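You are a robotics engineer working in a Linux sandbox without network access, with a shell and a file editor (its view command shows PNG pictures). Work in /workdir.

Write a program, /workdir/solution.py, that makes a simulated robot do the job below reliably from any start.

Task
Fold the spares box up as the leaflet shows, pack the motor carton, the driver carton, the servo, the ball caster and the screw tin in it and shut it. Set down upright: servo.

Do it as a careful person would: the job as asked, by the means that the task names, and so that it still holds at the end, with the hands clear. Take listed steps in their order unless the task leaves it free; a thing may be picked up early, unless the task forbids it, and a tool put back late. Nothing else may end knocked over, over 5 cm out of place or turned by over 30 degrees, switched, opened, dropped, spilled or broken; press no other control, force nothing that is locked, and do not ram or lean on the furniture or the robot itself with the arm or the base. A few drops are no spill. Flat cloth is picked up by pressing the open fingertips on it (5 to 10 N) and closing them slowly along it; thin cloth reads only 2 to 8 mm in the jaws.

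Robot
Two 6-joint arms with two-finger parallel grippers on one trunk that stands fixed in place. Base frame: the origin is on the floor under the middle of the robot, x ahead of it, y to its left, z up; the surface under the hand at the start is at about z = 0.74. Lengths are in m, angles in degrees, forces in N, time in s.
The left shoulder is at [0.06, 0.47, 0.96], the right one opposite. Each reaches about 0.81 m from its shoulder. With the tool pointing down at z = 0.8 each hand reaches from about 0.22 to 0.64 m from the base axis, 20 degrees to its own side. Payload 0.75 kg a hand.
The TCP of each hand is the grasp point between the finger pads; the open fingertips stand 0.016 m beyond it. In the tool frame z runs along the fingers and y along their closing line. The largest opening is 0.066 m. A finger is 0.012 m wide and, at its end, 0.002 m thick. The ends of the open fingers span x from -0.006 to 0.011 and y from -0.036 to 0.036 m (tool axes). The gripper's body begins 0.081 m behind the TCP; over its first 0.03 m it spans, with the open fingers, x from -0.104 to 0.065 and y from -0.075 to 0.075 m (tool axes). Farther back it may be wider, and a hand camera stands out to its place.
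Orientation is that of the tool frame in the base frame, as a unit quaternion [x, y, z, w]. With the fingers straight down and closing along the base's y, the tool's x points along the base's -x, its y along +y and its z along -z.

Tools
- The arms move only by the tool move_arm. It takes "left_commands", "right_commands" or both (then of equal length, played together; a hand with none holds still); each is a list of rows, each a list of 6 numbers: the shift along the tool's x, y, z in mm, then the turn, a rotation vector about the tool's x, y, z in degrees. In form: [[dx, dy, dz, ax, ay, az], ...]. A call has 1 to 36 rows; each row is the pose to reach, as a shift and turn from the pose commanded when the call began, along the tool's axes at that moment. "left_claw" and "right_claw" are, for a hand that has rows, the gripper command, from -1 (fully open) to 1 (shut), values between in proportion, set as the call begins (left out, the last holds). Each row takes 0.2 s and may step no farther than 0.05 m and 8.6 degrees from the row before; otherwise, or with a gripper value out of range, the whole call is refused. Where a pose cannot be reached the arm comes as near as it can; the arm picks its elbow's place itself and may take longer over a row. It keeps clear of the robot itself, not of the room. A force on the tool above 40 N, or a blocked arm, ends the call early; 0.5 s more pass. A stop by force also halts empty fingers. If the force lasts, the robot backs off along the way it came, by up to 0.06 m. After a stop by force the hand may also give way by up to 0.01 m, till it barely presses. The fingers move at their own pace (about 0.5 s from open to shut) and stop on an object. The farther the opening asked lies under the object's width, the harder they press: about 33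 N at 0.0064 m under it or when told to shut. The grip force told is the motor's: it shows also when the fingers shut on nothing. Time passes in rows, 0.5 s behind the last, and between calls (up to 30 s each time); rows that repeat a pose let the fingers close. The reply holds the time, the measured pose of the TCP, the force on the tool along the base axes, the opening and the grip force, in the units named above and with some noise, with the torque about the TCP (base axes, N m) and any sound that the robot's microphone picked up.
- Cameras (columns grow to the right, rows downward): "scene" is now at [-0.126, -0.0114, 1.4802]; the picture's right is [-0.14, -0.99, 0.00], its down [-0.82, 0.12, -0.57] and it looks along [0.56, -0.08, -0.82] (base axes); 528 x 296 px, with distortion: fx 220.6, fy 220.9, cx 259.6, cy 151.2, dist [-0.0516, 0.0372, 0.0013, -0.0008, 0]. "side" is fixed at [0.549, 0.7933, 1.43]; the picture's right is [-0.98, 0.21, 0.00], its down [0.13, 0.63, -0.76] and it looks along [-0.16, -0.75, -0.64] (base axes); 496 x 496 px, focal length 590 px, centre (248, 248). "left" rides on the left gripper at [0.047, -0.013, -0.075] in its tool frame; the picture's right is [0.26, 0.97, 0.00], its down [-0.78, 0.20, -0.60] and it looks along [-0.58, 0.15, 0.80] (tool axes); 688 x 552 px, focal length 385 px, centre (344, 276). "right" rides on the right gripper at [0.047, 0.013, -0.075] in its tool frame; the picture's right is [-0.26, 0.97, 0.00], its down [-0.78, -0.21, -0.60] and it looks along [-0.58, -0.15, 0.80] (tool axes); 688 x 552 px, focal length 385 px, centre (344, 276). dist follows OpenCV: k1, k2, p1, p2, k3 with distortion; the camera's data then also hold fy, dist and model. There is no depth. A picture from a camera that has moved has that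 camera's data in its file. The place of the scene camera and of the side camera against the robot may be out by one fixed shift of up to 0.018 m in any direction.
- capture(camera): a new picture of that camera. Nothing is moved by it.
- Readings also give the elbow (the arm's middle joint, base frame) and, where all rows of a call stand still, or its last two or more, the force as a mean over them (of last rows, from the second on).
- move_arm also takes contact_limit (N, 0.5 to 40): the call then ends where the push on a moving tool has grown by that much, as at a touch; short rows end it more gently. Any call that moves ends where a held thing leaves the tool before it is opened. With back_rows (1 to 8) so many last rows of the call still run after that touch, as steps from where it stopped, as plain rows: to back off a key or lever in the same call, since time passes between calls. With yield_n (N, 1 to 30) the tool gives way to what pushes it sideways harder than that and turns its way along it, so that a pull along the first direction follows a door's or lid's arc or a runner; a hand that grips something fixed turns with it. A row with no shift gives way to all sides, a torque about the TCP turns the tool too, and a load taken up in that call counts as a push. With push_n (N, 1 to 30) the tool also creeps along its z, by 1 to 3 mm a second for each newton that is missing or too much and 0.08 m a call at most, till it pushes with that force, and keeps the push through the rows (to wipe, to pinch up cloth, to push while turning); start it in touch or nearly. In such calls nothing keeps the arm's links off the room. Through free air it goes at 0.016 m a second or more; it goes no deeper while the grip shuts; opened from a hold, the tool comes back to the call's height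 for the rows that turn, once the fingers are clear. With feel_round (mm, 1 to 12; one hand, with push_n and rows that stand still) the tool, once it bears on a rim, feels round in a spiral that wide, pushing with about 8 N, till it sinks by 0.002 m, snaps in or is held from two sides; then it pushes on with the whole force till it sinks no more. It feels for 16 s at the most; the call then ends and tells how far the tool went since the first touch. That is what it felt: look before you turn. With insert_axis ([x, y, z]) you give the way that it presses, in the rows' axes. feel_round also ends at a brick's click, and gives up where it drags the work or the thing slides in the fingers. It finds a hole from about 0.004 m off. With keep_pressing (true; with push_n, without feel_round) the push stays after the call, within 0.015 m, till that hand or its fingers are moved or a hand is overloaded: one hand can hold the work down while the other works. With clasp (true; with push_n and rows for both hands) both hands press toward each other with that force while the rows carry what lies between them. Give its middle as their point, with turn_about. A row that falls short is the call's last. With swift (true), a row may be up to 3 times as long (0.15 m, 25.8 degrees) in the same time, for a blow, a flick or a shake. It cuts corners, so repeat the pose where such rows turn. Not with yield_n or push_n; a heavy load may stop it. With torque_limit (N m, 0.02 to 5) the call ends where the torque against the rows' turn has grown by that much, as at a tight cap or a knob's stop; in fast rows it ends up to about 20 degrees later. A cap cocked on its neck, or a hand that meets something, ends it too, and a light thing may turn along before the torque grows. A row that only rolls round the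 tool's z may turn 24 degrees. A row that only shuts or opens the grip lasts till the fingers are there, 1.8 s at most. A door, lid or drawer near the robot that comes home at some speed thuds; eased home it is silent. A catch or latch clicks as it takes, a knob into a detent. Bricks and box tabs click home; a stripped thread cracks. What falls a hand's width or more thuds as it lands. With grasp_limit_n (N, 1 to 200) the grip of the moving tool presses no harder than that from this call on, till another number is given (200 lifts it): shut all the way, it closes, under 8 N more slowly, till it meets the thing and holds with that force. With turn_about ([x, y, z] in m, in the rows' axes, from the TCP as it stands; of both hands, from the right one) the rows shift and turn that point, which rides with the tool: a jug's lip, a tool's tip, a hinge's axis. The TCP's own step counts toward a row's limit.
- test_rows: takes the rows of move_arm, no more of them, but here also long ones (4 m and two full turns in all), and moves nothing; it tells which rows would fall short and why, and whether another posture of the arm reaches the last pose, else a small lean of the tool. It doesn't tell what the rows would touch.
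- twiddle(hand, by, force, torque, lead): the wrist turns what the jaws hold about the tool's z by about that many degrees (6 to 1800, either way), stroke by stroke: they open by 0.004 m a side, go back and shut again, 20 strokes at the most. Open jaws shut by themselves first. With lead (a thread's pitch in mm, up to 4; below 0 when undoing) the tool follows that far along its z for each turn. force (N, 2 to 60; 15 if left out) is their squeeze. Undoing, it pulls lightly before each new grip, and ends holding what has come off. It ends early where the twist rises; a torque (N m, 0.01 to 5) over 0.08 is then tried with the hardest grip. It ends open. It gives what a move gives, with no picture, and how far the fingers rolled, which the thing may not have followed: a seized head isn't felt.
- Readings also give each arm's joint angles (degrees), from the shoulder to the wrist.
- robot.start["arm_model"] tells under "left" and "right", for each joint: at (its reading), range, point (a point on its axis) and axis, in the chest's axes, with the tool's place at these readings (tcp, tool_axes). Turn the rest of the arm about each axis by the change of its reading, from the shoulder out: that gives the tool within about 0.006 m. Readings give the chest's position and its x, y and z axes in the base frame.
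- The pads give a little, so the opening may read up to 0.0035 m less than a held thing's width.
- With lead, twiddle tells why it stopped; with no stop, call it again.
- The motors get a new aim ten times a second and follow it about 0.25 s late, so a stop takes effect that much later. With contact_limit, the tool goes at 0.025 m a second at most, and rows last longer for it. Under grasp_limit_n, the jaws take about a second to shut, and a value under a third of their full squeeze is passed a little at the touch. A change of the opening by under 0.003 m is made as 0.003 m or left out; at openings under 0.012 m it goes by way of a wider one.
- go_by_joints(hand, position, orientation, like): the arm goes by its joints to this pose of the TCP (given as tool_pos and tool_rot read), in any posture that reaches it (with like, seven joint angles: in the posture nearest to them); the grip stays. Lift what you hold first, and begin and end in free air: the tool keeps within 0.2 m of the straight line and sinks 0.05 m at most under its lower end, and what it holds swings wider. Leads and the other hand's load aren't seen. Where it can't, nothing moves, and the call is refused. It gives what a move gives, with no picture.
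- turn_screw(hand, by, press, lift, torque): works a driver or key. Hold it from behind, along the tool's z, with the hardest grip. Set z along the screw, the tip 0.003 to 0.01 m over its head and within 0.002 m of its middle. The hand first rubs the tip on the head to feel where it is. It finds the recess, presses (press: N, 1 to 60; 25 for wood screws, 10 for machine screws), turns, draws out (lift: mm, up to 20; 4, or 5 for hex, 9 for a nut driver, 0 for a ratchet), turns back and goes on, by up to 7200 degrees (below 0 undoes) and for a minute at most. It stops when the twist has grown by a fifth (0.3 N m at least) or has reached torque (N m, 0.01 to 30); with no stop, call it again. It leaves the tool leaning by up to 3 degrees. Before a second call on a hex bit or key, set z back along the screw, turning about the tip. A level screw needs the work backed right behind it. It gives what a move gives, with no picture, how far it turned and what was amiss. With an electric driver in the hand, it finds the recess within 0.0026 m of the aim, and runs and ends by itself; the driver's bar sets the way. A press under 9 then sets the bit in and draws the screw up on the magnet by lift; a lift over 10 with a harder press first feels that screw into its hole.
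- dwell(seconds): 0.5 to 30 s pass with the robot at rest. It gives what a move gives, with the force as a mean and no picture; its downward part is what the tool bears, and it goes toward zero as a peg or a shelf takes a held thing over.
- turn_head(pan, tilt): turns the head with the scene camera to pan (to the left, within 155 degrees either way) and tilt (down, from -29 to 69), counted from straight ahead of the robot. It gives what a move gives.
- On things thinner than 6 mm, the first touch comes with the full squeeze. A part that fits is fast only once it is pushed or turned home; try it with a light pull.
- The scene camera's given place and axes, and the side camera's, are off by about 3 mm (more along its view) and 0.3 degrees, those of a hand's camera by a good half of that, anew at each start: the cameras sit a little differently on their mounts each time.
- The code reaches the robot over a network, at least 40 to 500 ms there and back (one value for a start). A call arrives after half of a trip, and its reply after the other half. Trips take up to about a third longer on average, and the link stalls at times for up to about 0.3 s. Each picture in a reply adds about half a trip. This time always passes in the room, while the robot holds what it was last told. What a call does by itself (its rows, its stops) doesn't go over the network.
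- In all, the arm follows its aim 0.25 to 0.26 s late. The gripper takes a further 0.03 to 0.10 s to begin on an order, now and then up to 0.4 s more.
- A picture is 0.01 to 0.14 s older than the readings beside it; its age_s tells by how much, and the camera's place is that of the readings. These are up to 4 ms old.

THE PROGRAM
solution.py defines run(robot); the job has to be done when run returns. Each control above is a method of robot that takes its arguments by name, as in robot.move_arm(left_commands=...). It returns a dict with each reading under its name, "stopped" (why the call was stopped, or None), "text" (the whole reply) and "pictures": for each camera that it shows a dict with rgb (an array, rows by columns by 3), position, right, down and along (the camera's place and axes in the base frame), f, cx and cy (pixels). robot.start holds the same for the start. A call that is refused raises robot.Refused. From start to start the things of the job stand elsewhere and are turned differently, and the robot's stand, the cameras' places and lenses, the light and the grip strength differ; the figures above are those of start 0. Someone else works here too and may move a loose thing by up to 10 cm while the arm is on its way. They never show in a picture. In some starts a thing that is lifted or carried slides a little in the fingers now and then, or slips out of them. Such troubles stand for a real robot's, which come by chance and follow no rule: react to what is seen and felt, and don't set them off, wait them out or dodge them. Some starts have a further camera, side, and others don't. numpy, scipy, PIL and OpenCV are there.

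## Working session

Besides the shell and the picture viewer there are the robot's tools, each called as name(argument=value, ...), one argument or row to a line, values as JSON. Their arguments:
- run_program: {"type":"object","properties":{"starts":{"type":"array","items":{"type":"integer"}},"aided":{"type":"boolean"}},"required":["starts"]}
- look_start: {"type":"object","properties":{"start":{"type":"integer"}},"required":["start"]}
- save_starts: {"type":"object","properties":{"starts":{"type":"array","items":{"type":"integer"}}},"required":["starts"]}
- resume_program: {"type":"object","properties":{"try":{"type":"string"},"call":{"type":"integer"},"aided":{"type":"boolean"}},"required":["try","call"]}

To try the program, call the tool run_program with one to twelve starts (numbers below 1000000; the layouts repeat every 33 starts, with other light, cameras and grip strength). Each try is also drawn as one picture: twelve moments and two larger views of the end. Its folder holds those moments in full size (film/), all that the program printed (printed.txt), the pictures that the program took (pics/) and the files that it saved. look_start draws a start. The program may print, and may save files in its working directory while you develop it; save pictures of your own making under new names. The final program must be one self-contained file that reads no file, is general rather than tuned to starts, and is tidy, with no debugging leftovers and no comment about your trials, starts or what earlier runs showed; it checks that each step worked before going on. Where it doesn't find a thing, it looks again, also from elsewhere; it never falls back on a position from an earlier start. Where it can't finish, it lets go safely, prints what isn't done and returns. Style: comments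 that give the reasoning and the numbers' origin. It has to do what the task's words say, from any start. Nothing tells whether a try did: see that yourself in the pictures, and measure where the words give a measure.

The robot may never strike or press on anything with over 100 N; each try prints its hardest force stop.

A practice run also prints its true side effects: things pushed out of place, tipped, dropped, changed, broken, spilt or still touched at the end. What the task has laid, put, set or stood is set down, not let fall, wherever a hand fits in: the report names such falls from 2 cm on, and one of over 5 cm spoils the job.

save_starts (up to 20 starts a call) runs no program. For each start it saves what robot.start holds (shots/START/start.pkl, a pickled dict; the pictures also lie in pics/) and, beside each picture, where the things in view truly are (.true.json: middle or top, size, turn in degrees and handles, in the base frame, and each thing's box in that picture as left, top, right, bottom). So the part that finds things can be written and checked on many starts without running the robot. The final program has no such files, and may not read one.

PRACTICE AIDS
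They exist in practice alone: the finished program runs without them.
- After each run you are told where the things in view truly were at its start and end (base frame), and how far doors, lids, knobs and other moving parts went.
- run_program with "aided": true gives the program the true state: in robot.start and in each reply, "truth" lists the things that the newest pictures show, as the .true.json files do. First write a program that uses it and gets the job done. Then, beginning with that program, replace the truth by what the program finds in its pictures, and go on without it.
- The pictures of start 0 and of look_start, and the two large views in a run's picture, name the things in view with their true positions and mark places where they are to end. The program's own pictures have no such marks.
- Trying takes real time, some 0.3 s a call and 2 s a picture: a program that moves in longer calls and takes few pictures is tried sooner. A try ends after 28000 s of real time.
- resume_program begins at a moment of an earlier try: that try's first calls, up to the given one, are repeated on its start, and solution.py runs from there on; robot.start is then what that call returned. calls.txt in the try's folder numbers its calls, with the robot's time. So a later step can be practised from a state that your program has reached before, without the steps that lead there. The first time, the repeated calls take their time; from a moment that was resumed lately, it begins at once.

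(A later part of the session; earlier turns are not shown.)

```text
truly, at the end (base frame, m): green plug middle [0.281, -0.465, 0.746], turned -90.0 degrees; green lead middle [0.405, -0.467, 0.743]; yellow plug middle [0.281, -0.42, 0.746], turned -90.0 degrees; yellow lead middle [0.405, -0.422, 0.743]; orange plug middle [0.281, -0.375, 0.746], turned -90.0 degrees; orange lead middle [0.405, -0.377, 0.743]; red plug middle [0.281, -0.33, 0.746], turned -90.0 degrees; red lead middle [0.405, -0.332, 0.743]; green plug middle [0.529, -0.465, 0.746], turned -90.0 degrees; orange t-shirt middle [0.483, 0.69, 0.77], its own corners (two of the hem, then the upper outer ends) [[0.406, 0.71, 0.742], [0.472, 0.661, 0.745], [0.471, 0.604, 0.741], [0.428, 0.779, 0.741]], the middle of its top edge [0.582, 0.665, 0.749], 18% lying open; yellow plug middle [0.529, -0.42, 0.746], turned -90.0 degrees; orange plug middle [0.529, -0.375, 0.746], turned -90.0 degrees; red plug middle [0.529, -0.33, 0.746], turned -90.0 degrees; wiring chart middle [0.689, -0.675, 0.873], turned -90.0 degrees
truly, parts that move: spares box back wall turns from 90 (shut) to 0 (open) degrees: -0 at the start, -2.4 to 90.6 on the way, 87.8 at the end; spares box left back ear turns from 90 (shut) to 0 (open) degrees: 0 at the start, 0 to 142.1 on the way, 90.2 at the end; spares box left side turns from 90 (shut) to 0 (open) degrees: 0 at the start, -0.1 to 130.8 on the way, 89.2 at the end; spares box lid turns from 90 (shut) to 0 (open) degrees: 0 at the start, -7.1 to 93 on the way, 93 at the end; spares box front wall turns from 90 (shut) to 0 (open) degrees: -0 at the start, -2.8 to 91.4 on the way, 89.4 at the end; spares box right back ear turns from 90 (shut) to 0 (open) degrees: 0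 at the start, 0 to 142 on the way, 90.2 at the end; spares box right side turns from 90 (shut) to 0 (open) degrees: 0 at the start, -0.2 to 131.2 on the way, 89.2 at the end; spares box left lid wing turns from 90 (shut) to 0 (open) degrees: 0 at the start, -0.7 to 143.3 on the way, 87.5 at the end
beginning the step anew: the right arm finds no way
beginning the step anew: the box does not look as it should
beginning the step anew: the box does not look as it should
beginning the step anew: the box has been moved
beginning the step anew: the fingers do not get down beside the motor carton
beginning the step anew: the box has been moved

start 115: the program ran to its end; ended at 1342 s after 752 calls; force stops 0; side effects: none; picture: runs/059_start115/film.png
truly, at the start (base frame, m): spares box middle [0.384, 0.081, 0.741], turned -4.0 degrees; motor carton middle [0.387, -0.274, 0.755], turned 4.0 degrees; spares box inside top [0.384, 0.082, 0.743], turned -4.0 degrees; driver carton middle [0.444, -0.165, 0.749], turned 89.0 degrees; servo middle [0.556, -0.189, 0.755], turned -146.0 degrees; ball caster middle [0.372, -0.206, 0.751], turned -133.0 degrees; screw tin middle [0.332, -0.137, 0.75], turned -14.0 degrees; orange lead middle [0.405, -0.377, 0.743]; red lead middle [0.405, -0.332, 0.743]; orange plug middle [0.529, -0.375, 0.746], turned -90.0 degrees; red plug middle [0.529, -0.33, 0.746], turned -90.0 degrees; yellow lead middle [0.405, -0.422, 0.743]; yellow plug middle [0.529, -0.42, 0.746], turned -90.0 degrees; green lead middle [0.405, -0.467, 0.743]; green plug middle [0.529, -0.465, 0.746], turned -90.0 degrees; orange plug middle [0.281, -0.375, 0.746], turned -90.0 degrees
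truly, at the end (base frame, m): spares box inside top [0.358, 0.001, 0.743], turned 0.0 degrees; green plug middle [0.281, -0.465, 0.746], turned -90.0 degrees; yellow plug middle [0.281, -0.42, 0.746], turned -90.0 degrees; green lead middle [0.405, -0.467, 0.743]; yellow lead middle [0.405, -0.422, 0.743]; orange plug middle [0.281, -0.375, 0.746], turned -90.0 degrees; orange lead middle [0.405, -0.377, 0.743]; red plug middle [0.281, -0.33, 0.746], turned -90.0 degrees; red lead middle [0.405, -0.332, 0.743]; green plug middle [0.529, -0.465, 0.746], turned -90.0 degrees; orange t-shirt middle [0.483, 0.69, 0.77], its own corners (two of the hem, then the upper outer ends) [[0.406, 0.71, 0.742], [0.472, 0.661, 0.745], [0.471, 0.604, 0.741], [0.428, 0.779, 0.741]], the middle of its top edge [0.582, 0.665, 0.749], 18% lying open; yellow plug middle [0.529, -0.42, 0.746], turned -90.0 degrees; orange plug middle [0.529, -0.375, 0.746], turned -90.0 degrees; red plug middle [0.529, -0.33, 0.746], turned -90.0 degrees; wiring chart middle [0.689, -0.675, 0.873], turned -90.0 degrees
truly, parts that move: spares box lid flap turns from 90 (shut) to 0 (open) degrees: 0 at the start, -15.2 to 104.3 on the way, 86.2 at the end; spares box back wall turns from 90 (shut) to 0 (open) degrees: -0 at the start, -1.3 to 90.6 on the way, 87.2 at the end; spares box left back ear turns from 90 (shut) to 0 (open) degrees: 0 at the start, -5.4 to 141.7 on the way, 89.5 at the end; spares box lid turns from 90 (shut) to 0 (open) degrees: 0 at the start, -3.9 to 93.4 on the way, 93.4 at the end; spares box left lid wing turns from 90 (shut) to 0 (open) degrees: 0 at the start, -0.3 to 145.1 on the way, 87.5 at the end; spares box left side turns from 90 (shut) to 0 (open) degrees: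 0 at the start, -0.1 to 132.3 on the way, 89.2 at the end; spares box right back ear turns from 90 (shut) to 0 (open) degrees: 0 at the start, 0 to 142.4 on the way, 89.5 at the end; spares box right lid wing turns from 90 (shut) to 0 (open) degrees: 0 at the start, 0 to 146.4 on the way, 87.5 at the end
beginning the step anew: the box has been moved

start 116: the program ran to its end; ended at 1179 s after 706 calls; force stops 5, the hardest at 48 N; side effects: none; picture: runs/059_start116/film.png
truly, at the start (base frame, m): spares box middle [0.392, 0.031, 0.741], turned -25.0 degrees; motor carton middle [0.637, -0.259, 0.755], turned -148.0 degrees; spares box inside top [0.393, 0.033, 0.743], turned -25.0 degrees; driver carton middle [0.546, -0.162, 0.749], turned -147.0 degrees; servo middle [0.298, -0.144, 0.755], turned 78.0 degrees; ball caster middle [0.29, -0.229, 0.751], turned 145.0 degrees; screw tin middle [0.372, -0.251, 0.75], turned -174.0 degrees; spares box left front ear middle [0.246, -0.014, 0.741], turned to -0.0 degrees (shut 90.0, open 0.0); spares box left side middle [0.288, 0.079, 0.741], turned to 0.0 degrees (shut 90.0, open 0.0); red lead middle [0.455, -0.332, 0.743]; red plug middle [0.331, -0.33, 0.746], turned -90.0 degrees; spares box front wall middle [0.351, -0.059, 0.741], turned to -0.0 degrees (shut 90.0, open 0.0); spares box wall top middle [0.34, -0.082, 0.741], turned to -0.0 degrees (shut 90.0, open 0.0); orange lead middle [0.455, -0.377, 0.743]; orange plug middle [0.331, -0.375, 0.746], turned -90.0 degrees; spares box inner wall middle [0.329, -0.106, 0.741], turned to 0.0 degrees (shut 90.0, open 0.0)
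truly, at the end (base frame, m): spares box middle [0.39, 0.169, 0.741], turned -3.0 degrees; motor carton middle [0.637, -0.259, 0.755], turned -148.0 degrees; spares box inside top [0.39, 0.17, 0.743], turned -3.0 degrees; driver carton middle [0.546, -0.162, 0.749], turned -147.0 degrees; servo middle [0.298, -0.144, 0.755], turned 78.0 degrees; ball caster middle [0.29, -0.229, 0.751], turned 145.0 degrees; screw tin middle [0.372, -0.251, 0.75], turned -174.0 degrees; green plug middle [0.331, -0.465, 0.746], turned -90.0 degrees; spares box left lid wing middle [0.296, 0.37, 0.742], turned to 1.2 degrees (shut 90.0, open 0.0); spares box lid middle [0.4, 0.362, 0.741], turned to -0.0 degrees (shut 90.0, open 0.0); yellow plug middle [0.331, -0.42, 0.746], turned -90.0 degrees; spares box left back ear middle [0.322, 0.248, 0.769], turned to 84.6 degrees (shut 90.0, open 0.0); spares box lid flap middle [0.405, 0.451, 0.742], turned to 0.1 degrees (shut 90.0, open 0.0); orange plug middle [0.331, -0.375, 0.746], turned -90.0 degrees; green lead middle [0.455, -0.467, 0.743]; spares box back wall middle [0.395, 0.268, 0.741], turned to 0.0 degrees (shut 90.0, open 0.0)
truly, parts that move: spares box left front ear turns from 90 (shut) to 0 (open) degrees: -0 at the start, -1.3 to 141 on the way, 83.2 at the end; spares box left side turns from 90 (shut) to 0 (open) degrees: 0 at the start, -0.1 to 130.5 on the way, 77.9 at the end; spares box front wall turns from 90 (shut) to 0 (open) degrees: -0 at the start, -0.3 to 90.8 on the way, 25.9 at the end; spares box wall top turns from 90 (shut) to 0 (open) degrees: -0 at the start, -0.2 to 97.2 on the way, 55.5 at the end; spares box inner wall turns from 90 (shut) to 0 (open) degrees: 0 at the start, 0 to 82.7 on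 the way, 47.3 at the end; spares box right front ear turns from 90 (shut) to 0 (open) degrees: -0 at the start, -0.9 to 139.8 on the way, 83.2 at the end; spares box left back ear turns from 90 (shut) to 0 (open) degrees: 0 at the start, 0 to 141.9 on the way, 84.6 at the end; spares box back wall turns from 90 (shut) to 0 (open) degrees: -0 at the start, -2.2 to 4.1 on the way, 0 at the end
beginning the step anew: stopped in row 1 (right hand): the force on the tool passed its limit at 40 N (the readings are from after the stop); the commanded pose is now the measured one
beginning the step anew: stopped in row 6 (right hand): the force on the tool passed its limit at 40 N (the readings are from after the stop); the commanded pose is now the measured one
beginning the step anew: stopped in row 6 (right hand): the force on the tool passed its limit at 40 N (the readings are from after the stop); the commanded pose is now the measured one
beginning the step anew: stopped in row 5 (right hand): the force on the tool passed its limit at 40 N (the readings are from after the stop); the commanded pose is now the measured one
beginning the step anew: stopped in row 1 (right hand): the force on the tool passed its limit at 48 N (the readings are from after the stop); the commanded pose is now the measured one

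start 117: the program ran to its end; ended at 1260 s after 725 calls; force stops 6, the hardest at 51 N; side effects: spares inner is still touched; spares left side is still touched; picture: runs/059_start117/film.png
truly, at the start (base frame, m): spares box middle [0.361, 0.179, 0.741], turned -15.0 degrees; motor carton middle [0.62, -0.043, 0.755], turned 139.0 degrees; spares box inside top [0.361, 0.181, 0.743], turned -15.0 degrees; driver carton middle [0.498, -0.17, 0.749], turned -142.0 degrees; servo middle [0.476, -0.041, 0.755], turned -92.0 degrees; ball caster middle [0.348, -0.122, 0.751], turned 136.0 degrees; screw tin middle [0.268, -0.06, 0.75], turned 48.0 degrees; spares box front wall middle [0.335, 0.083, 0.741], turned to -0.0 degrees (shut 90.0, open 0.0); spares box wall top middle [0.328, 0.058, 0.741], turned to -0.0 degrees (shut 90.0, open 0.0); red plug middle [0.281, -0.23, 0.746], turned -90.0 degrees; spares box inner wall middle [0.321, 0.034, 0.741], turned to 0.0 degrees (shut 90.0, open 0.0); spares box left front ear middle [0.224, 0.111, 0.741], turned to -0.0 degrees (shut 90.0, open 0.0); red lead middle [0.405, -0.232, 0.743]; spares box left side middle [0.251, 0.209, 0.741], turned to 0.0 degrees (shut 90.0, open 0.0); spares box right front ear middle [0.444, 0.051, 0.741], turned to -0.0 degrees (shut 90.0, open 0.0); orange plug middle [0.281, -0.275, 0.746], turned -90.0 degrees
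truly, at the end (base frame, m): spares box middle [0.397, 0.087, 0.741], turned 4.0 degrees; motor carton middle [0.62, -0.043, 0.755], turned 139.0 degrees; spares box inside top [0.397, 0.088, 0.743], turned 4.0 degrees; driver carton middle [0.498, -0.17, 0.749], turned -142.0 degrees; servo middle [0.399, -0.164, 0.755], turned -139.0 degrees; ball caster middle [0.575, -0.116, 0.751], turned 126.0 degrees; screw tin middle [0.285, -0.153, 0.75], turned 73.0 degrees; spares box left side middle [0.305, 0.081, 0.764], turned to 89.5 degrees (shut 90.0, open 0.0); spares box inner wall middle [0.402, 0.006, 0.785], turned to 50.3 degrees (shut 90.0, open 0.0); spares box wall top middle [0.403, -0.017, 0.779], turned to 71.3 degrees (shut 90.0, open 0.0); spares box left back ear middle [0.326, 0.158, 0.764], turned to 84.5 degrees (shut 90.0, open 0.0); spares box left front ear middle [0.338, 0.012, 0.764], turned to 93.8 degrees (shut 90.0, open 0.0); spares box front wall middle [0.403, -0.005, 0.759], turned to 49.1 degrees (shut 90.0, open 0.0); spares box right front ear middle [0.467, 0.028, 0.766], turned to 110.9 degrees (shut 90.0, open 0.0); spares box back wall middle [0.391, 0.186, 0.742], turned to 0.1 degrees (shut 90.0, open 0.0); spares box right side middle [0.49, 0.093, 0.764], turned to 86.3 degrees (shut 90.0, open 0.0)
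truly, parts that move: spares box front wall turns from 90 (shut) to 0 (open) degrees: -0 at the start, -1 to 90.8 on the way, 49.1 at the end; spares box wall top turns from 90 (shut) to 0 (open) degrees: -0 at the start, -0.1 to 96.9 on the way, 71.3 at the end; spares box inner wall turns from 90 (shut) to 0 (open) degrees: 0 at the start, -0.1 to 103.4 on the way, 50.3 at the end; spares box left front ear turns from 90 (shut) to 0 (open) degrees: -0 at the start, -2 to 141.1 on the way, 93.8 at the end; spares box left side turns from 90 (shut) to 0 (open) degrees: 0 at the start, -0.1 to 130.6 on the way, 89.5 at the end; spares box right front ear turns from 90 (shut) to 0 (open) degrees: -0 at the start, -0.9 to 140.7 on the way, 110.9 at the end; spares box left lid wing turns from 90 (shut) to 0 (open) degrees: 0 at the start, 0 to 1.4 on the way, 1.2 at the end; spares box lid flap turns from 90 (shut) to 0 (open) degrees: 0 at the start, 0 to 0.1 on the way, 0.1 at the end
beginning the step anew: stopped in row 1 (right hand): the force on the tool passed its limit at 51 N (the readings are from after the stop); the commanded pose is now the measured one
beginning the step anew: stopped in row 1 (right hand): the force on the tool passed its limit at 44 N (the readings are from after the stop); the commanded pose is now the measured one
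beginning the step anew: stopped in row 5 (right hand): the force on the tool passed its limit at 40 N (the readings are from after the stop); the commanded pose is now the measured one
beginning the step anew: stopped in row 5 (right hand): the force on the tool passed its limit at 40 N (the readings are from after the stop); the commanded pose is now the measured one
beginning the step anew: stopped in row 5 (right hand): the force on the tool passed its limit at 40 N (the readings are from after the stop); the commanded pose is now the measured one
beginning the step anew: stopped in row 1 (right hand): the force on the tool passed its limit at 40 N (the readings are from after the stop); the commanded pose is now the measured one

start 118: the program ran to its end; ended at 1844 s after 1151 calls; force stops 0; side effects: wd red lead b is still touched; picture: runs/059_start118/film.png
truly, at the start (base frame, m): spares box middle [0.426, 0.165, 0.741], turned 8.0 degrees; motor carton middle [0.581, -0.086, 0.755], turned -58.0 degrees; spares box inside top [0.426, 0.167, 0.743], turned 8.0 degrees; driver carton middle [0.472, -0.176, 0.749], turned 147.0 degrees; servo middle [0.413, -0.071, 0.755], turned -164.0 degrees; ball caster middle [0.348, -0.119, 0.751], turned -99.0 degrees; screw tin middle [0.269, -0.057, 0.75], turned 94.0 degrees; spares box left side middle [0.313, 0.15, 0.741], turned to 0.0 degrees (shut 90.0, open 0.0); spares box back wall middle [0.413, 0.264, 0.741], turned to -0.0 degrees (shut 90.0, open 0.0); spares box left back ear middle [0.3, 0.248, 0.741], turned to 0.0 degrees (shut 90.0, open 0.0); spares box front wall middle [0.439, 0.067, 0.741], turned to -0.0 degrees (shut 90.0, open 0.0); spares box left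 front ear middle [0.327, 0.049, 0.741], turned to -0.0 degrees (shut 90.0, open 0.0); spares box wall top middle [0.443, 0.041, 0.741], turned to -0.0 degrees (shut 90.0, open 0.0); spares box right side middle [0.539, 0.181, 0.741], turned to 0.0 degrees (shut 90.0, open 0.0); spares box inner wall middle [0.446, 0.016, 0.741], turned to 0.0 degrees (shut 90.0, open 0.0); spares box right back ear middle [0.526, 0.278, 0.741], turned to 0.0 degrees (shut 90.0, open 0.0)
truly, at the end (base frame, m): spares box middle [0.363, 0.007, 0.741], turned 1.0 degrees; motor carton middle [0.416, 0.015, 0.758], turned 91.0 degrees; spares box inside top [0.363, 0.009, 0.743], turned 1.0 degrees; driver carton middle [0.32, -0.021, 0.752], turned -90.0 degrees; servo middle [0.415, -0.099, 0.755], turned 161.0 degrees; ball caster middle [0.368, 0.046, 0.754], turned -96.0 degrees; screw tin middle [0.317, 0.045, 0.753], turned 89.0 degrees; red plug middle [0.529, -0.214, 0.746], turned -80.0 degrees; orange plug middle [0.529, -0.275, 0.746], turned -90.0 degrees; yellow plug middle [0.529, -0.32, 0.746], turned -90.0 degrees; red lead middle [0.408, -0.233, 0.743]; orange lead middle [0.405, -0.277, 0.743]; green plug middle [0.529, -0.365, 0.746], turned -90.0 degrees; yellow lead middle [0.405, -0.322, 0.743]; spares box right front ear middle [0.428, -0.065, 0.765], turned to 89.9 degrees (shut 90.0, open 0.0); green lead middle [0.405, -0.367, 0.743]
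truly, parts that move: spares box left side turns from 90 (shut) to 0 (open) degrees: 0 at the start, -0.1 to 130.7 on the way, 88.7 at the end; spares box back wall turns from 90 (shut) to 0 (open) degrees: -0 at the start, -1.9 to 81.3 on the way, 35.1 at the end; spares box left back ear turns from 90 (shut) to 0 (open) degrees: 0 at the start, 0 to 141.8 on the way, 83.8 at the end; spares box front wall turns from 90 (shut) to 0 (open) degrees: -0 at the start, -1.5 to 91.4 on the way, 89.4 at the end; spares box left front ear turns from 90 (shut) to 0 (open) degrees: -0 at the start, -0.8 to 140.6 on the way, 89.6 at the end; spares box wall top turns from 90 (shut) to 0 (open) degrees: -0 at the start, -0.2 to 93.4 on the way, 80.7 at the end; spares box right side turns from 90 (shut) to 0 (open) degrees: 0 at the start, -0.1 to 131.2 on the way, 88.5 at the end; spares box inner wall turns from 90 (shut) to 0 (open) degrees: 0 at the start, 0 to 108.3 on the way, 98.3 at the end
beginning the step anew: the box has been moved
beginning the step anew: the fingers do not get down beside the motor carton
beginning the step anew: the box has been moved
beginning the step anew: the servo is not between the fingers
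beginning the step anew: the servo is not between the fingers
beginning the step anew: the servo is not between the fingers
beginning the step anew: the servo is not between the fingers
beginning the step anew: the servo is not between the fingers
beginning the step anew: the servo is not between the fingers
beginning the step anew: the servo is not between the fingers
beginning the step anew: the servo is not between the fingers
beginning the step anew: the servo is not between the fingers
beginning the step anew: the servo is not between the fingers
beginning the step anew: the servo is not between the fingers

start 119: the program ran to its end; ended at 1595 s after 867 calls; force stops 1, the hardest at 40 N; side effects: none; picture: runs/059_start119/film.png
truly, at the start (base frame, m): spares box middle [0.472, 0.04, 0.741], turned -3.0 degrees; motor carton middle [0.562, -0.17, 0.755], turned -73.0 degrees; spares box inside top [0.472, 0.042, 0.743], turned -3.0 degrees; driver carton middle [0.668, -0.192, 0.749], turned 0.0 degrees; servo middle [0.438, -0.186, 0.755], turned -21.0 degrees; ball caster middle [0.37, -0.187, 0.751], turned -179.0 degrees; screw tin middle [0.3, -0.182, 0.75], turned -163.0 degrees; spares box left side middle [0.358, 0.046, 0.741], turned to 0.0 degrees (shut 90.0, open 0.0); spares box left back ear middle [0.363, 0.145, 0.741], turned to 0.0 degrees (shut 90.0, open 0.0); orange lead middle [0.455, -0.327, 0.743]; orange plug middle [0.331, -0.325, 0.746], turned -90.0 degrees; yellow lead middle [0.455, -0.372, 0.743]; yellow plug middle [0.331, -0.37, 0.746], turned -90.0 degrees; red lead middle [0.455, -0.282, 0.743]; red plug middle [0.331, -0.28, 0.746], turned -90.0 degrees; spares box left front ear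 middle [0.353, -0.056, 0.741], turned to -0.0 degrees (shut 90.0, open 0.0)
truly, at the end (base frame, m): spares box middle [0.358, 0.001, 0.741], turned 0.0 degrees; motor carton middle [0.41, 0.007, 0.758], turned -91.0 degrees; spares box inside top [0.358, 0.003, 0.743], turned 0.0 degrees; driver carton middle [0.696, -0.19, 0.749], turned 2.0 degrees; servo middle [0.365, -0.023, 0.758], turned 89.0 degrees; ball caster middle [0.364, 0.039, 0.754], turned -176.0 degrees; screw tin middle [0.312, 0.036, 0.753], turned -164.0 degrees; red plug middle [0.579, -0.28, 0.746], turned -90.0 degrees; orange plug middle [0.579, -0.325, 0.746], turned -90.0 degrees; yellow plug middle [0.579, -0.37, 0.746], turned -90.0 degrees; red lead middle [0.455, -0.282, 0.743]; orange lead middle [0.455, -0.327, 0.743]; green plug middle [0.579, -0.415, 0.746], turned -90.0 degrees; spares box right front ear middle [0.421, -0.072, 0.765], turned to 89.6 degrees (shut 90.0, open 0.0); yellow lead middle [0.455, -0.372, 0.743]; leaflet middle [0.72, 0.059, 0.873], turned -88.0 degrees
truly, parts that move: spares box left side turns from 90 (shut) to 0 (open) degrees: 0 at the start, -0.1 to 133 on the way, 88.7 at the end; spares box left back ear turns from 90 (shut) to 0 (open) degrees: 0 at the start, 0 to 141.7 on the way, 83.9 at the end; spares box left front ear turns from 90 (shut) to 0 (open) degrees: -0 at the start, -1.4 to 141.3 on the way, 89.6 at the end; spares box lid flap turns from 90 (shut) to 0 (open) degrees: 0 at the start, -13.3 to 104.9 on the way, 61.8 at the end; spares box back wall turns from 90 (shut) to 0 (open) degrees: -0 at the start, -4 to 81.6 on the way, 34.6 at the end; spares box lid turns from 90 (shut) to 0 (open) degrees: 0 at the start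, -6.4 to 3.1 on the way, -0.3 at the end; spares box left lid wing turns from 90 (shut) to 0 (open) degrees: 0 at the start, -0.5 to 143.3 on the way, 85.5 at the end; spares box right back ear turns from 90 (shut) to 0 (open) degrees: 0 at the start, -3.8 to 142.3 on the way, 84.2 at the end
beginning the step anew: stopped in row 4 (left hand): the force on the tool passed its limit at 40 N (the readings are from after the stop); the commanded pose is now the measured one
beginning the step anew: the box has been moved
beginning the step anew: the fingers do not get down beside the driver carton
beginning the step anew: the driver carton is not between the fingers

start 120: the program ran to its end; ended at 1721 s after 1039 calls; force stops 0; side effects: none; picture: runs/059_start120/film.png
truly, at the start (base frame, m): spares box middle [0.366, 0.163, 0.741], turned -14.0 degrees; motor carton middle [0.488, -0.143, 0.755], turned 28.0 degrees; spares box inside top [0.367, 0.165, 0.743], turned -14.0 degrees; driver carton middle [0.544, -0.03, 0.749], turned -86.0 degrees; servo middle [0.455, -0.064, 0.755], turned -120.0 degrees; ball caster middle [0.373, -0.092, 0.751], turned 85.0 degrees; screw tin middle [0.292, -0.085, 0.75], turned -32.0 degrees; spares box back wall middle [0.39, 0.259, 0.741], turned to -0.0 degrees (shut 90.0, open 0.0); spares box right side middle [0.477, 0.136, 0.741], turned to 0.0 degrees (shut 90.0, open 0.0); spares box front wall middle [0.343, 0.066, 0.741], turned to -0.0 degrees (shut 90.0, open 0.0); spares box left side middle [0.255, 0.19, 0.741], turned to 0.0 degrees (shut 90.0, open 0.0); spares box right back ear middle [0.5, 0.232, 0.741], turned to 0.0 degrees (shut 90.0, open 0.0); spares box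 wall top middle [0.336, 0.041, 0.741], turned to -0.0 degrees (shut 90.0, open 0.0); red plug middle [0.281, -0.23, 0.746], turned -90.0 degrees; spares box right front ear middle [0.453, 0.037, 0.741], turned to -0.0 degrees (shut 90.0, open 0.0); spares box left back ear middle [0.279, 0.286, 0.741], turned to 0.0 degrees (shut 90.0, open 0.0)
truly, at the end (base frame, m): spares box middle [0.362, 0.001, 0.741], turned 1.0 degrees; motor carton middle [0.413, 0.007, 0.758], turned 91.0 degrees; spares box inside top [0.362, 0.003, 0.743], turned 1.0 degrees; driver carton middle [0.317, -0.023, 0.752], turned -90.0 degrees; servo middle [0.445, -0.273, 0.759], turned -150.0 degrees; ball caster middle [0.368, 0.037, 0.754], turned 86.0 degrees; screw tin middle [0.315, 0.034, 0.753], turned -36.0 degrees; orange lead middle [0.405, -0.277, 0.743]; yellow lead middle [0.405, -0.322, 0.743]; red lead middle [0.405, -0.232, 0.743]; green lead middle [0.405, -0.367, 0.743]; orange plug middle [0.281, -0.275, 0.746], turned -90.0 degrees; yellow plug middle [0.281, -0.32, 0.746], turned -90.0 degrees; red plug middle [0.281, -0.23, 0.746], turned -90.0 degrees; orange plug middle [0.529, -0.275, 0.746], turned -90.0 degrees; yellow plug middle [0.529, -0.32, 0.746], turned -90.0 degrees
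truly, parts that move: spares box back wall turns from 90 (shut) to 0 (open) degrees: -0 at the start, -2.9 to 81.9 on the way, 33.8 at the end; spares box right side turns from 90 (shut) to 0 (open) degrees: 0 at the start, -0.1 to 131.1 on the way, 88.8 at the end; spares box front wall turns from 90 (shut) to 0 (open) degrees: -0 at the start, -2.8 to 91.1 on the way, 89.4 at the end; spares box left side turns from 90 (shut) to 0 (open) degrees: 0 at the start, -0.1 to 131.5 on the way, 88.8 at the end; spares box right back ear turns from 90 (shut) to 0 (open) degrees: 0 at the start, 0 to 141.8 on the way, 83.9 at the end; spares box wall top turns from 90 (shut) to 0 (open) degrees: -0 at the start, -0.1 to 97 on the way, 81.9 at the end; spares box right front ear turns from 90 (shut) to 0 (open) degrees: -0 at the start, -1.4 to 142.2 on the way, 89.6 at the end; spares box left back ear turns from 90 (shut) to 0 (open) degrees: 0 at the start, 0 to 141.6 on the way, 84 at the end
beginning the step anew: the ball caster has been moved
beginning the step anew: the box has been moved
beginning the step anew: the fingers do not get down beside the driver carton

start 121: the program ran to its end; ended at 1501 s after 799 calls; force stops 0; side effects: none; picture: runs/059_start121/film.png
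truly, at the start (base frame, m): spares box middle [0.424, 0.088, 0.741], turned 15.0 degrees; motor carton middle [0.494, -0.147, 0.755], turned -127.0 degrees; spares box inside top [0.423, 0.09, 0.743], turned 15.0 degrees; driver carton middle [0.65, -0.164, 0.749], turned 96.0 degrees; servo middle [0.575, -0.14, 0.755], turned 173.0 degrees; ball caster middle [0.387, -0.184, 0.751], turned 55.0 degrees; screw tin middle [0.312, -0.142, 0.75], turned 90.0 degrees; red plug middle [0.331, -0.28, 0.746], turned -90.0 degrees; orange plug middle [0.331, -0.325, 0.746], turned -90.0 degrees; red lead middle [0.455, -0.282, 0.743]; orange lead middle [0.455, -0.327, 0.743]; yellow plug middle [0.331, -0.37, 0.746], turned -90.0 degrees; yellow lead middle [0.455, -0.372, 0.743]; spares box left front ear middle [0.339, -0.039, 0.741], turned to -0.0 degrees (shut 90.0, open 0.0); green plug middle [0.331, -0.415, 0.746], turned -90.0 degrees; spares box inner wall middle [0.462, -0.058, 0.741], turned to 0.0 degrees (shut 90.0, open 0.0)
truly, at the end (base frame, m): green plug middle [0.331, -0.415, 0.746], turned -90.0 degrees; yellow plug middle [0.331, -0.37, 0.746], turned -90.0 degrees; green lead middle [0.455, -0.417, 0.743]; orange plug middle [0.331, -0.325, 0.746], turned -90.0 degrees; yellow lead middle [0.455, -0.372, 0.743]; orange lead middle [0.455, -0.327, 0.743]; red plug middle [0.331, -0.28, 0.746], turned -90.0 degrees; red lead middle [0.455, -0.282, 0.743]; green plug middle [0.579, -0.415, 0.746], turned -90.0 degrees; yellow plug middle [0.579, -0.37, 0.746], turned -90.0 degrees; orange t-shirt middle [0.533, 0.74, 0.77], its own corners (two of the hem, then the upper outer ends) [[0.455, 0.761, 0.742], [0.522, 0.711, 0.745], [0.521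, 0.654, 0.741], [0.478, 0.829, 0.741]], the middle of its top edge [0.632, 0.715, 0.749], 18% lying open; orange plug middle [0.579, -0.325, 0.746], turned -90.0 degrees; red plug middle [0.579, -0.28, 0.746], turned -90.0 degrees
truly, parts that move: spares box left front ear turns from 90 (shut) to 0 (open) degrees: -0 at the start, -0.9 to 141.3 on the way, 89.6 at the end; spares box inner wall turns from 90 (shut) to 0 (open) degrees: 0 at the start, 0 to 109.1 on the way, 95.8 at the end; spares box lid flap turns from 90 (shut) to 0 (open) degrees: 0 at the start, -15 to 104.9 on the way, 86.5 at the end; spares box lid turns from 90 (shut) to 0 (open) degrees: 0 at the start, -2 to 93 on the way, 93 at the end; spares box back wall turns from 90 (shut) to 0 (open) degrees: -0 at the start, -1.4 to 90.6 on the way, 87.2 at the end; spares box left back ear turns from 90 (shut) to 0 (open) degrees: 0 at the start, 0 to 141.9 on the way, 89.4 at the end; spares box left lid wing turns from 90 (shut) to 0 (open) degrees: 0 at the start, 0 to 145.3 on the way, 87.5 at the end; spares box right back ear turns from 90 (shut) to 0 (open) degrees: 0 at the start, 0 to 142.4 on the way, 89.4 at the end
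beginning the step anew: the box has been moved

start 122: the program ran to its end; ended at 1849 s after 1175 calls; force stops 0; side effects: wd chart is still touched; picture: runs/059_start122/film.png
truly, at the start (base frame, m): spares box middle [0.367, 0.147, 0.741], turned -21.0 degrees; motor carton middle [0.544, -0.049, 0.755], turned 67.0 degrees; spares box inside top [0.368, 0.149, 0.743], turned -21.0 degrees; driver carton middle [0.455, -0.099, 0.749], turned -26.0 degrees; servo middle [0.589, -0.124, 0.755], turned 180.0 degrees; ball caster middle [0.281, -0.136, 0.751], turned 13.0 degrees; screw tin middle [0.291, -0.067, 0.75], turned 19.0 degrees; red lead middle [0.405, -0.232, 0.743]; orange lead middle [0.405, -0.277, 0.743]; red plug middle [0.529, -0.23, 0.746], turned -90.0 degrees; yellow lead middle [0.405, -0.322, 0.743]; orange plug middle [0.529, -0.275, 0.746], turned -90.0 degrees; red plug middle [0.281, -0.23, 0.746], turned -90.0 degrees; orange plug middle [0.281, -0.275, 0.746], turned -90.0 degrees; yellow plug middle [0.529, -0.32, 0.746], turned -90.0 degrees; green lead middle [0.405, -0.367, 0.743]
truly, at the end (base frame, m): spares box middle [0.358, -0.001, 0.741], turned 0.0 degrees; motor carton middle [0.624, -0.31, 0.755], turned 22.0 degrees; spares box inside top [0.358, 0.001, 0.743], turned 0.0 degrees; driver carton middle [0.457, -0.158, 0.749], turned 39.0 degrees; servo middle [0.589, -0.124, 0.755], turned 180.0 degrees; ball caster middle [0.362, 0.037, 0.754], turned 7.0 degrees; screw tin middle [0.311, 0.034, 0.753], turned -18.0 degrees; yellow plug middle [0.529, -0.32, 0.746], turned -90.0 degrees; orange plug middle [0.529, -0.275, 0.746], turned -90.0 degrees; green plug middle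 [0.529, -0.365, 0.746], turned -90.0 degrees; red plug middle [0.529, -0.23, 0.746], turned -90.0 degrees; yellow lead middle [0.405, -0.322, 0.743]; orange lead middle [0.405, -0.277, 0.743]; green lead middle [0.405, -0.367, 0.743]; red lead middle [0.405, -0.232, 0.743]; wiring chart middle [0.695, -0.574, 0.873], turned -92.0 degrees
truly, parts that move: spares box left lid wing turns from 90 (shut) to 0 (open) degrees: 0 at the start, -0.4 to 145.3 on the way, 86.7 at the end; spares box lid flap turns from 90 (shut) to 0 (open) degrees: 0 at the start, -15.4 to 104.9 on the way, 61.7 at the end; spares box lid turns from 90 (shut) to 0 (open) degrees: 0 at the start, -0.7 to 3.6 on the way, 1.1 at the end; spares box left back ear turns from 90 (shut) to 0 (open) degrees: 0 at the start, 0 to 142.1 on the way, 84.1 at the end; spares box back wall turns from 90 (shut) to 0 (open) degrees: -0 at the start, -2.5 to 81.8 on the way, 34.2 at the end; spares box left side turns from 90 (shut) to 0 (open) degrees: 0 at the start, -0.2 to 131 on the way, 88.8 at the end; spares box right back ear turns from 90 (shut) to 0 (open) degrees: 0 at the start, 0 to 142.2 on the way, 84.1 at the end; spares box right lid wing turns from 90 (shut) to 0 (open) degrees: 0 at the start, 0 to 145.1 on the way, 86.6 at the end
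beginning the step anew: stopped in row 5 (right hand): the held thing left the tool; the commanded pose is now the measured one
beginning the step anew: the fingers do not get down beside the motor carton
beginning the step anew: the fingers do not get down beside the motor carton
beginning the step anew: stopped in row 11 (right hand): the held thing left the tool; the commanded pose is now the measured one
beginning the step anew: the box has been moved
beginning the step anew: the motor carton has been moved
beginning the step anew: the fingers do not get down beside the motor carton
beginning the step anew: the fingers do not get down beside the motor carton
beginning the step anew: the fingers do not get down beside the motor carton
beginning the step anew: a pose is out of reach
beginning the step anew: the fingers do not get down beside the motor carton
beginning the step anew: the fingers do not get down beside the motor carton
beginning the step anew: the fingers do not get down beside the motor carton
beginning the step anew: the fingers do not get down beside the motor carton
beginning the step anew: the fingers do not get down beside the motor carton
beginning the step anew: the fingers do not get down beside the motor carton
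beginning the step anew: the fingers do not get down beside the motor carton
beginning the step anew: the fingers do not get down beside the motor carton
beginning the step anew: the fingers do not get down beside the motor carton
beginning the step anew: the fingers do not get down beside the motor carton
```

```bash
cd /workdir; for s in 111 116 117; do a=$(grep "MARK 3" runs/059_start$s/log.txt | cut -d' ' -f1); echo == $s; awk -v a=$a '$1>=a-22 && $1<=a+82' runs/059_start$s/log.txt | grep -v "find\|inspect" | cut -c1-170; done
```

```text
== 111
392 ear clamp (0.386 0.170 -5) tip[-87, 111, 30] F[-1, 0, 0] w2.2 nS=78 nBE=13
394 ear over (0.386 0.170 -5) tip[-69, 43, 29] F[-2, 2, 2] w2.2 nS=87 nBE=142
402 ear clamp (0.385 0.170 -5) tip[-97, -110, 25] F[-3, 7, 0] w2.2 nS=78 nBE=80 nFE=-0
404 ear over (0.388 0.171 -5) tip[-69, -43, 28] F[2, -3, -2] w2.2 nS=86 nFE=142
413 look err(-0.4 0.9 -0.4) nS=78/78 nFE=80/79 nBE=80/80 (0.386 0.170 -5)
413 MARK 3 turn the near ears in t761
445 tipped (0.384 0.126 -2 t42) tip[-55, -13, 141] F[0, 1, 0] w4.0 nS=86 nBE=93 back=-1 front=23
452 look err(-0.1 0.9 -0.4) front=13/10 nBE=80/85 (0.386 0.174 -3)
466 look err(0.1 1.2 -0.4) front=13/10 nBE=80/84 (0.390 0.081 -0)
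476 third (0.391 0.081 1 t1) tip[-16, -126, 68] F[5, -2, -2] w0.0 nS=88 nBE=84 back=0 nFE=85 front=47 rim=10 inner=9
478 half (0.392 0.081 1) tip[-18, -112, 69] F[-6, -6, 0] w43.2 nFE=88 front=73 rim=8 inner=7 fFE=84
479   press [-0.  2. -1.] [ 0. -0. -0.] (0.392 0.081 1) tip[-20, -95, 69] F[-8, -12, 6] w43.6 nFE=89 front=85 fS=76 fFE=88
480   press [ 0.  2. -1.] [-0.  1.  1.] (0.392 0.081 1) tip[-20, -80, 67] F[-9, -13, 7] w43.6 nFE=90 front=91 rim=12 inner=10 fFE=92
481   press [-0.  1. -1.] [0. 1. 1.] (0.392 0.081 1) tip[-20, -69, 61] F[-10, -13, 8] w43.6 nFE=94 rim=25 inner=13 fFE=95
482   press [ 0.  2. -2.] [ 0. -0.  1.] (0.392 0.081 1) tip[-20, -64, 56] F[-8, -14, 8] w43.9 nFE=98 rim=36 fS=77 fFE=98
483   press [ 0.  3. -3.] [ 0. -0.  1.] (0.392 0.081 1) tip[-20, -60, 52] F[-10, -13, 6] w43.6 rim=50 fS=79 fFE=102
484   press [ 0.  3. -3.] [0. 1. 1.] (0.392 0.081 1) tip[-20, -58, 46] F[-10, -16, 6] w43.6 rim=63 fS=82 fFE=105
485   press [ 0.  2. -3.] [0. 1. 1.] (0.392 0.081 1) tip[-20, -58, 41] F[-9, -16, 6] w43.6 nFE=99 rim=73 fS=86
486   press [ 0.  2. -3.] [0. 1. 1.] (0.392 0.081 1) tip[-20, -58, 38] F[-9, -16, 6] w43.9 rim=80 fS=88 fFE=104
487   press [-0.  1. -3.] [0. 1. 0.] (0.392 0.081 1) tip[-20, -61, 37] F[-9, -15, 5] w36.7 nFE=95 front=88 rim=86 inner=16 fS=89 fFE=98
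488   press [ 0.  2. -5.] [1. 3. 7.] (0.392 0.081 1) tip[-19, -59, 36] F[-13, -16, 12] w36.7 nS=89 nFE=98 front=91 inner=15 fFE=101
489   press [ 0.  2. -8.] [1. 4. 7.] (0.392 0.081 1) tip[-19, -61, 29] F[2, 1, 16] w34.6 nFE=96 inner=31 fFE=95
490   press [-0.  1. -6.] [-0.  1. -3.] (0.392 0.081 1) tip[-20, -64, 21] F[-9, -14, 7] w34.2 nFE=92 rim=97 inner=37 fS=90 fFE=92
491   press [-0. -0. -4.] [-3.  1. -3.] (0.392 0.080 0) tip[-23, -64, 24] F[-11, -17, 6] w34.2 fFE=91
492 # stopped in row 4 (right hand): the held thing left the tool; the commanded pose is now the measured one
493 narrow (0.392 0.081 1) tip[-21, -64, 23] F[14, 22, -4] w25.9 nFE=90 inner=45 fFE=90
494   press [ 1.  1. -5.] [0. 1. 6.] (0.393 0.081 1) tip[-20, -65, 20] F[8, 15, 6] w24.5 inner=51
495   press [ 1.  2. -9.] [ 5.  2. 11.] (0.394 0.084 2) tip[-15, -64, 20] F[-9, -16, 8] w20.9 inner=58
== 116
345 ear clamp (0.389 0.167 -5) tip[-88, 110, 30] F[-4, 3, 0] w2.0 nS=78 fFE=79 nBE=14 fS=78
347 ear over (0.390 0.167 -5) tip[-68, 45, 29] F[1, 1, 1] w2.0 nS=88 nBE=142
355 ear clamp (0.390 0.167 -5) tip[-97, -110, 27] F[-2, 5, 0] w2.0 nFE=-0 nS=78 nBE=80
357 ear over (0.388 0.167 -5) tip[-69, -44, 28] F[-1, 1, -1] w2.0 nFE=141 nS=87
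366 look err(1.0 0.0 -0.7) nS=78/78 nFE=80/80 nBE=80/80 (0.384 0.168 -5)
366 MARK 3 turn the near ears in t707
375 tipped (0.385 0.120 -2 t41) tip[-55, -13, 140] F[-1, 2, 1] w4.3 nFE=80 nS=86 front=22 nBE=93 back=-2
382 look err(1.4 -0.6 -0.2) front=12/10 nBE=80/85 (0.386 0.169 -3)
397 look err(-0.1 -0.4 -0.5) front=12/9 nBE=80/84 (0.390 0.081 0)
407 third (0.395 0.079 0 t1) tip[-18, -126, 68] F[-2, -5, -2] w0.0 nFE=85 nS=88 front=48 rim=9 inner=8 nBE=84 back=0
409 half (0.395 0.079 0 t1) tip[-19, -112, 69] F[-1, -2, -1] w43.9 nFE=88 front=72 rim=8 inner=6 fFE=84
410   press [-0.  2. -1.] [-0.  0. -0.] (0.395 0.079 0) tip[-20, -94, 69] F[-8, -11, 6] w44.2 nFE=89 front=84 fFE=88
411   press [ 0.  2. -1.] [-1.  0.  1.] (0.395 0.079 0) tip[-21, -80, 67] F[-8, -12, 6] w44.6 nFE=90 front=91 rim=10 inner=9 fFE=92 fS=75
412   press [ 0.  2. -2.] [-0.  1.  1.] (0.395 0.079 0) tip[-20, -70, 62] F[-9, -13, 8] w44.6 nFE=93 rim=22 inner=13 fFE=95
413   press [ 1.  3. -2.] [-0.  0.  1.] (0.395 0.079 0) tip[-20, -63, 56] F[-9, -12, 7] w44.6 nFE=94 rim=35 fFE=98 fS=76
414   press [ 1.  3. -3.] [-1.  1.  1.] (0.395 0.079 0) tip[-21, -60, 52] F[-10, -13, 7] w44.6 rim=49 fFE=102 fS=78
415   press [ 1.  2. -3.] [-0.  1.  1.] (0.395 0.079 0) tip[-20, -58, 46] F[-10, -14, 6] w44.2 rim=63 fFE=105 fS=82
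416   press [ 1.  2. -3.] [-0.  1.  1.] (0.395 0.079 0) tip[-20, -57, 42] F[-10, -14, 7] w44.6 rim=71 fS=85
417   press [ 1.  2. -4.] [-0.  2.  2.] (0.395 0.079 0) tip[-20, -57, 39] F[-10, -13, 6] w44.9 rim=78 fS=87
418   press [ 1.  1. -3.] [-0.  2.  1.] (0.395 0.079 0) tip[-20, -60, 37] F[-9, -12, 6] w35.6 nFE=92 front=88 rim=89 fFE=98 fS=90
419   press [ 1.  1. -5.] [-0.  3.  5.] (0.395 0.079 0) tip[-20, -60, 34] F[0, 4, 11] w35.3 rim=92 inner=14 fFE=97 fS=91
420   press [ 1.  0. -5.] [-0.  3.  2.] (0.395 0.079 0) tip[-20, -62, 24] F[2, 6, 9] w34.7 nS=90 rim=96 inner=31 fFE=91
421   press [ 0. -0. -5.] [-0.  0. -1.] (0.395 0.079 0) tip[-20, -65, 23] F[-10, -12, 6] w34.7 nFE=90 rim=97 inner=38 fFE=90
422   press [ 0. -0. -4.] [-0. -0. -2.] (0.395 0.079 0) tip[-20, -65, 25] F[-10, -14, 5] w34.7 
423 narrow (0.394 0.079 0) tip[-20, -63, 25] F[7, 13, 4] w27.4 inner=41
424 # stopped in row 1 (right hand): the held thing left the tool; the commanded pose is now the measured one
425   press [-1. -1. -3.] [4. 1. 4.] (0.396 0.081 1) tip[-16, -65, 18] F[-4, -4, 3] w25.7 nFE=90 rim=95 inner=58 fS=90
426   press [-1. -1. -5.] [0. 2. 5.] (0.395 0.079 0) tip[-20, -64, 14] F[4, 6, 3] w26.4 inner=56
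427   press [ 0.  1. -8.] [-0.  2.  7.] (0.395 0.078 0) tip[-20, -64, 14] F[-14, -18, 4] w26.4 
428 squeezed (0.395 0.077 0 t1) tip[-20, -67, 17] F[0, 3, -6] w20.5 inner=65
433 slid (0.394 0.073 -2 t2) tip[-22, -71, 20] F[1, 8, 5] w19.1 nS=89 rim=89 inner=73 back=2
438 slid (0.395 0.074 -2 t1) tip[-20, -73, 21] F[-9, -10, 9] w17.2 rim=86 inner=77 back=-1 fS=89
443 slid (0.395 0.074 -2 t1) tip[-21, -73, 22] F[0, 2, 11] w16.5 rim=85 inner=79
448 slid (0.394 0.074 -2 t1) tip[-21, -74, 21] F[1, 3, 15] w15.8 rim=83 inner=83
== 117
387 ear clamp (0.388 0.167 -5) tip[-91, 112, 31] F[-1, 3, -1] w2.1 front=0 inner=-0 nS=78 fFE=80 fS=77
389 ear over (0.388 0.167 -5) tip[-68, 43, 30] F[0, 1, 0] w2.1 nS=89 nBE=142
397 ear clamp (0.388 0.167 -5) tip[-96, -110, 26] F[0, 1, 0] w2.1 nS=77 nBE=81
399 ear over (0.387 0.167 -4) tip[-68, -44, 29] F[2, -3, -2] w1.9 nFE=141 nS=86
408 look err(-0.3 0.9 0.6) nS=78/78 nFE=80/78 nBE=80/81 (0.385 0.170 -4)
408 MARK 3 turn the near ears in t780
417 tipped (0.384 0.123 -2 t43) tip[-54, -13, 141] F[0, 0, 1] w3.8 front=25 nFE=78 nBE=93 back=-1
424 look err(-0.7 0.3 0.0) front=14/12 nBE=80/85 (0.385 0.175 -3)
437 look err(-0.3 0.6 0.6) front=14/11 nBE=80/85 (0.389 0.081 -0)
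450 third (0.393 0.076 0 t1) tip[-16, -125, 69] F[9, 3, -2] w0.0 front=49 rim=9 inner=8 nFE=86 nS=88 nBE=85 back=0
452 half (0.393 0.076 0) tip[-18, -110, 70] F[6, 4, -1] w44.0 front=74 rim=8 inner=7 nFE=88 fFE=85
453   press [-1. -0.  0.] [1. 2. 0.] (0.393 0.076 0) tip[-19, -93, 70] F[-7, -10, 6] w44.3 front=85 nFE=89 fFE=88 fS=76
454   press [-1. -1.  1.] [0. 1. 1.] (0.393 0.077 0) tip[-20, -80, 67] F[-7, -11, 7] w44.2 front=91 rim=11 inner=9 nFE=90 fFE=92
455   press [-1.  1. -1.] [ 1. -1.  2.] (0.393 0.077 0) tip[-19, -71, 62] F[-6, -12, 7] w44.5 rim=22 inner=13 nFE=92 fFE=94
456   press [-1.  1. -1.] [1. 0. 1.] (0.393 0.077 0) tip[-19, -63, 56] F[-8, -12, 8] w44.5 rim=35 nFE=94 fFE=97 fS=77
457   press [-1.  1. -2.] [0. 1. 1.] (0.393 0.077 0) tip[-20, -60, 52] F[-9, -12, 6] w44.5 rim=49 fFE=101 fS=79
458   press [-1.  1. -2.] [1. 1. 1.] (0.393 0.077 0) tip[-19, -58, 46] F[-8, -14, 6] w44.5 rim=63 fFE=104 fS=82
459   press [-1.  0. -2.] [0. 1. 1.] (0.393 0.077 0) tip[-20, -57, 42] F[-8, -14, 7] w44.3 rim=72 fS=86
460   press [-2. -0. -2.] [1. 2. 1.] (0.393 0.077 0) tip[-19, -57, 38] F[-8, -14, 7] w44.5 rim=80 fS=88
461   press [-2. -1. -2.] [0. 2. 1.] (0.393 0.077 0) tip[-20, -60, 37] F[-5, -8, 5] w35.5 front=88 rim=88 nFE=92 fFE=98 fS=90
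462   press [-1. -1. -3.] [-0.  2.  3.] (0.393 0.077 0) tip[-20, -61, 33] F[5, 6, 10] w35.4 rim=94 inner=15 nS=89 fFE=95 fS=91
463   press [-1. -1. -3.] [-1.  0. -0.] (0.393 0.077 0) tip[-21, -64, 22] F[6, 5, 10] w35.4 rim=96 inner=36 nFE=90 fFE=91
464   press [-1. -1. -2.] [-5.  2. -2.] (0.393 0.077 0) tip[-25, -63, 22] F[-9, -13, 6] w35.2 fFE=90 fS=90
465   press [-0. -2. -1.] [-4.  2. -2.] (0.393 0.077 0) tip[-24, -63, 25] F[-12, -15, 3] w35.2 
466 # stopped in row 3 (right hand): the held thing left the tool; the commanded pose is now the measured one
467 narrow (0.394 0.077 0) tip[-22, -64, 22] F[4, 8, -4] w24.6 inner=49
468   press [ 1.  1. -6.] [-0.  2.  8.] (0.394 0.078 1) tip[-20, -64, 22] F[-10, -13, 8] w24.6 
469   press [ 1.  1. -8.] [3. 3. 7.] (0.395 0.079 1) tip[-17, -63, 16] F[-5, -6, 6] w27.0 inner=55
470   press [ 0.  0. -9.] [1. 2. 2.] (0.394 0.077 0) tip[-19, -64, 9] F[-7, -11, 6] w25.3 inner=59
471 squeezed (0.394 0.074 0 t3) tip[-20, -71, 17] F[3, 6, -4] w15.4 rim=76 inner=93 back=2 fS=89
476 slid (0.393 0.070 -2 t3) tip[-23, -75, 19] F[-1, 1, 6] w14.4 front=89 rim=73 inner=98 nS=88
481 slid (0.393 0.072 -2 t1) tip[-22, -74, 16] F[-1, -1, 8] w13.0 rim=72 inner=102 back=-0
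486 slid (0.392 0.071 -2 t1) tip[-24, -76, 16] F[0, 1, 7] w12.5 inner=103
```

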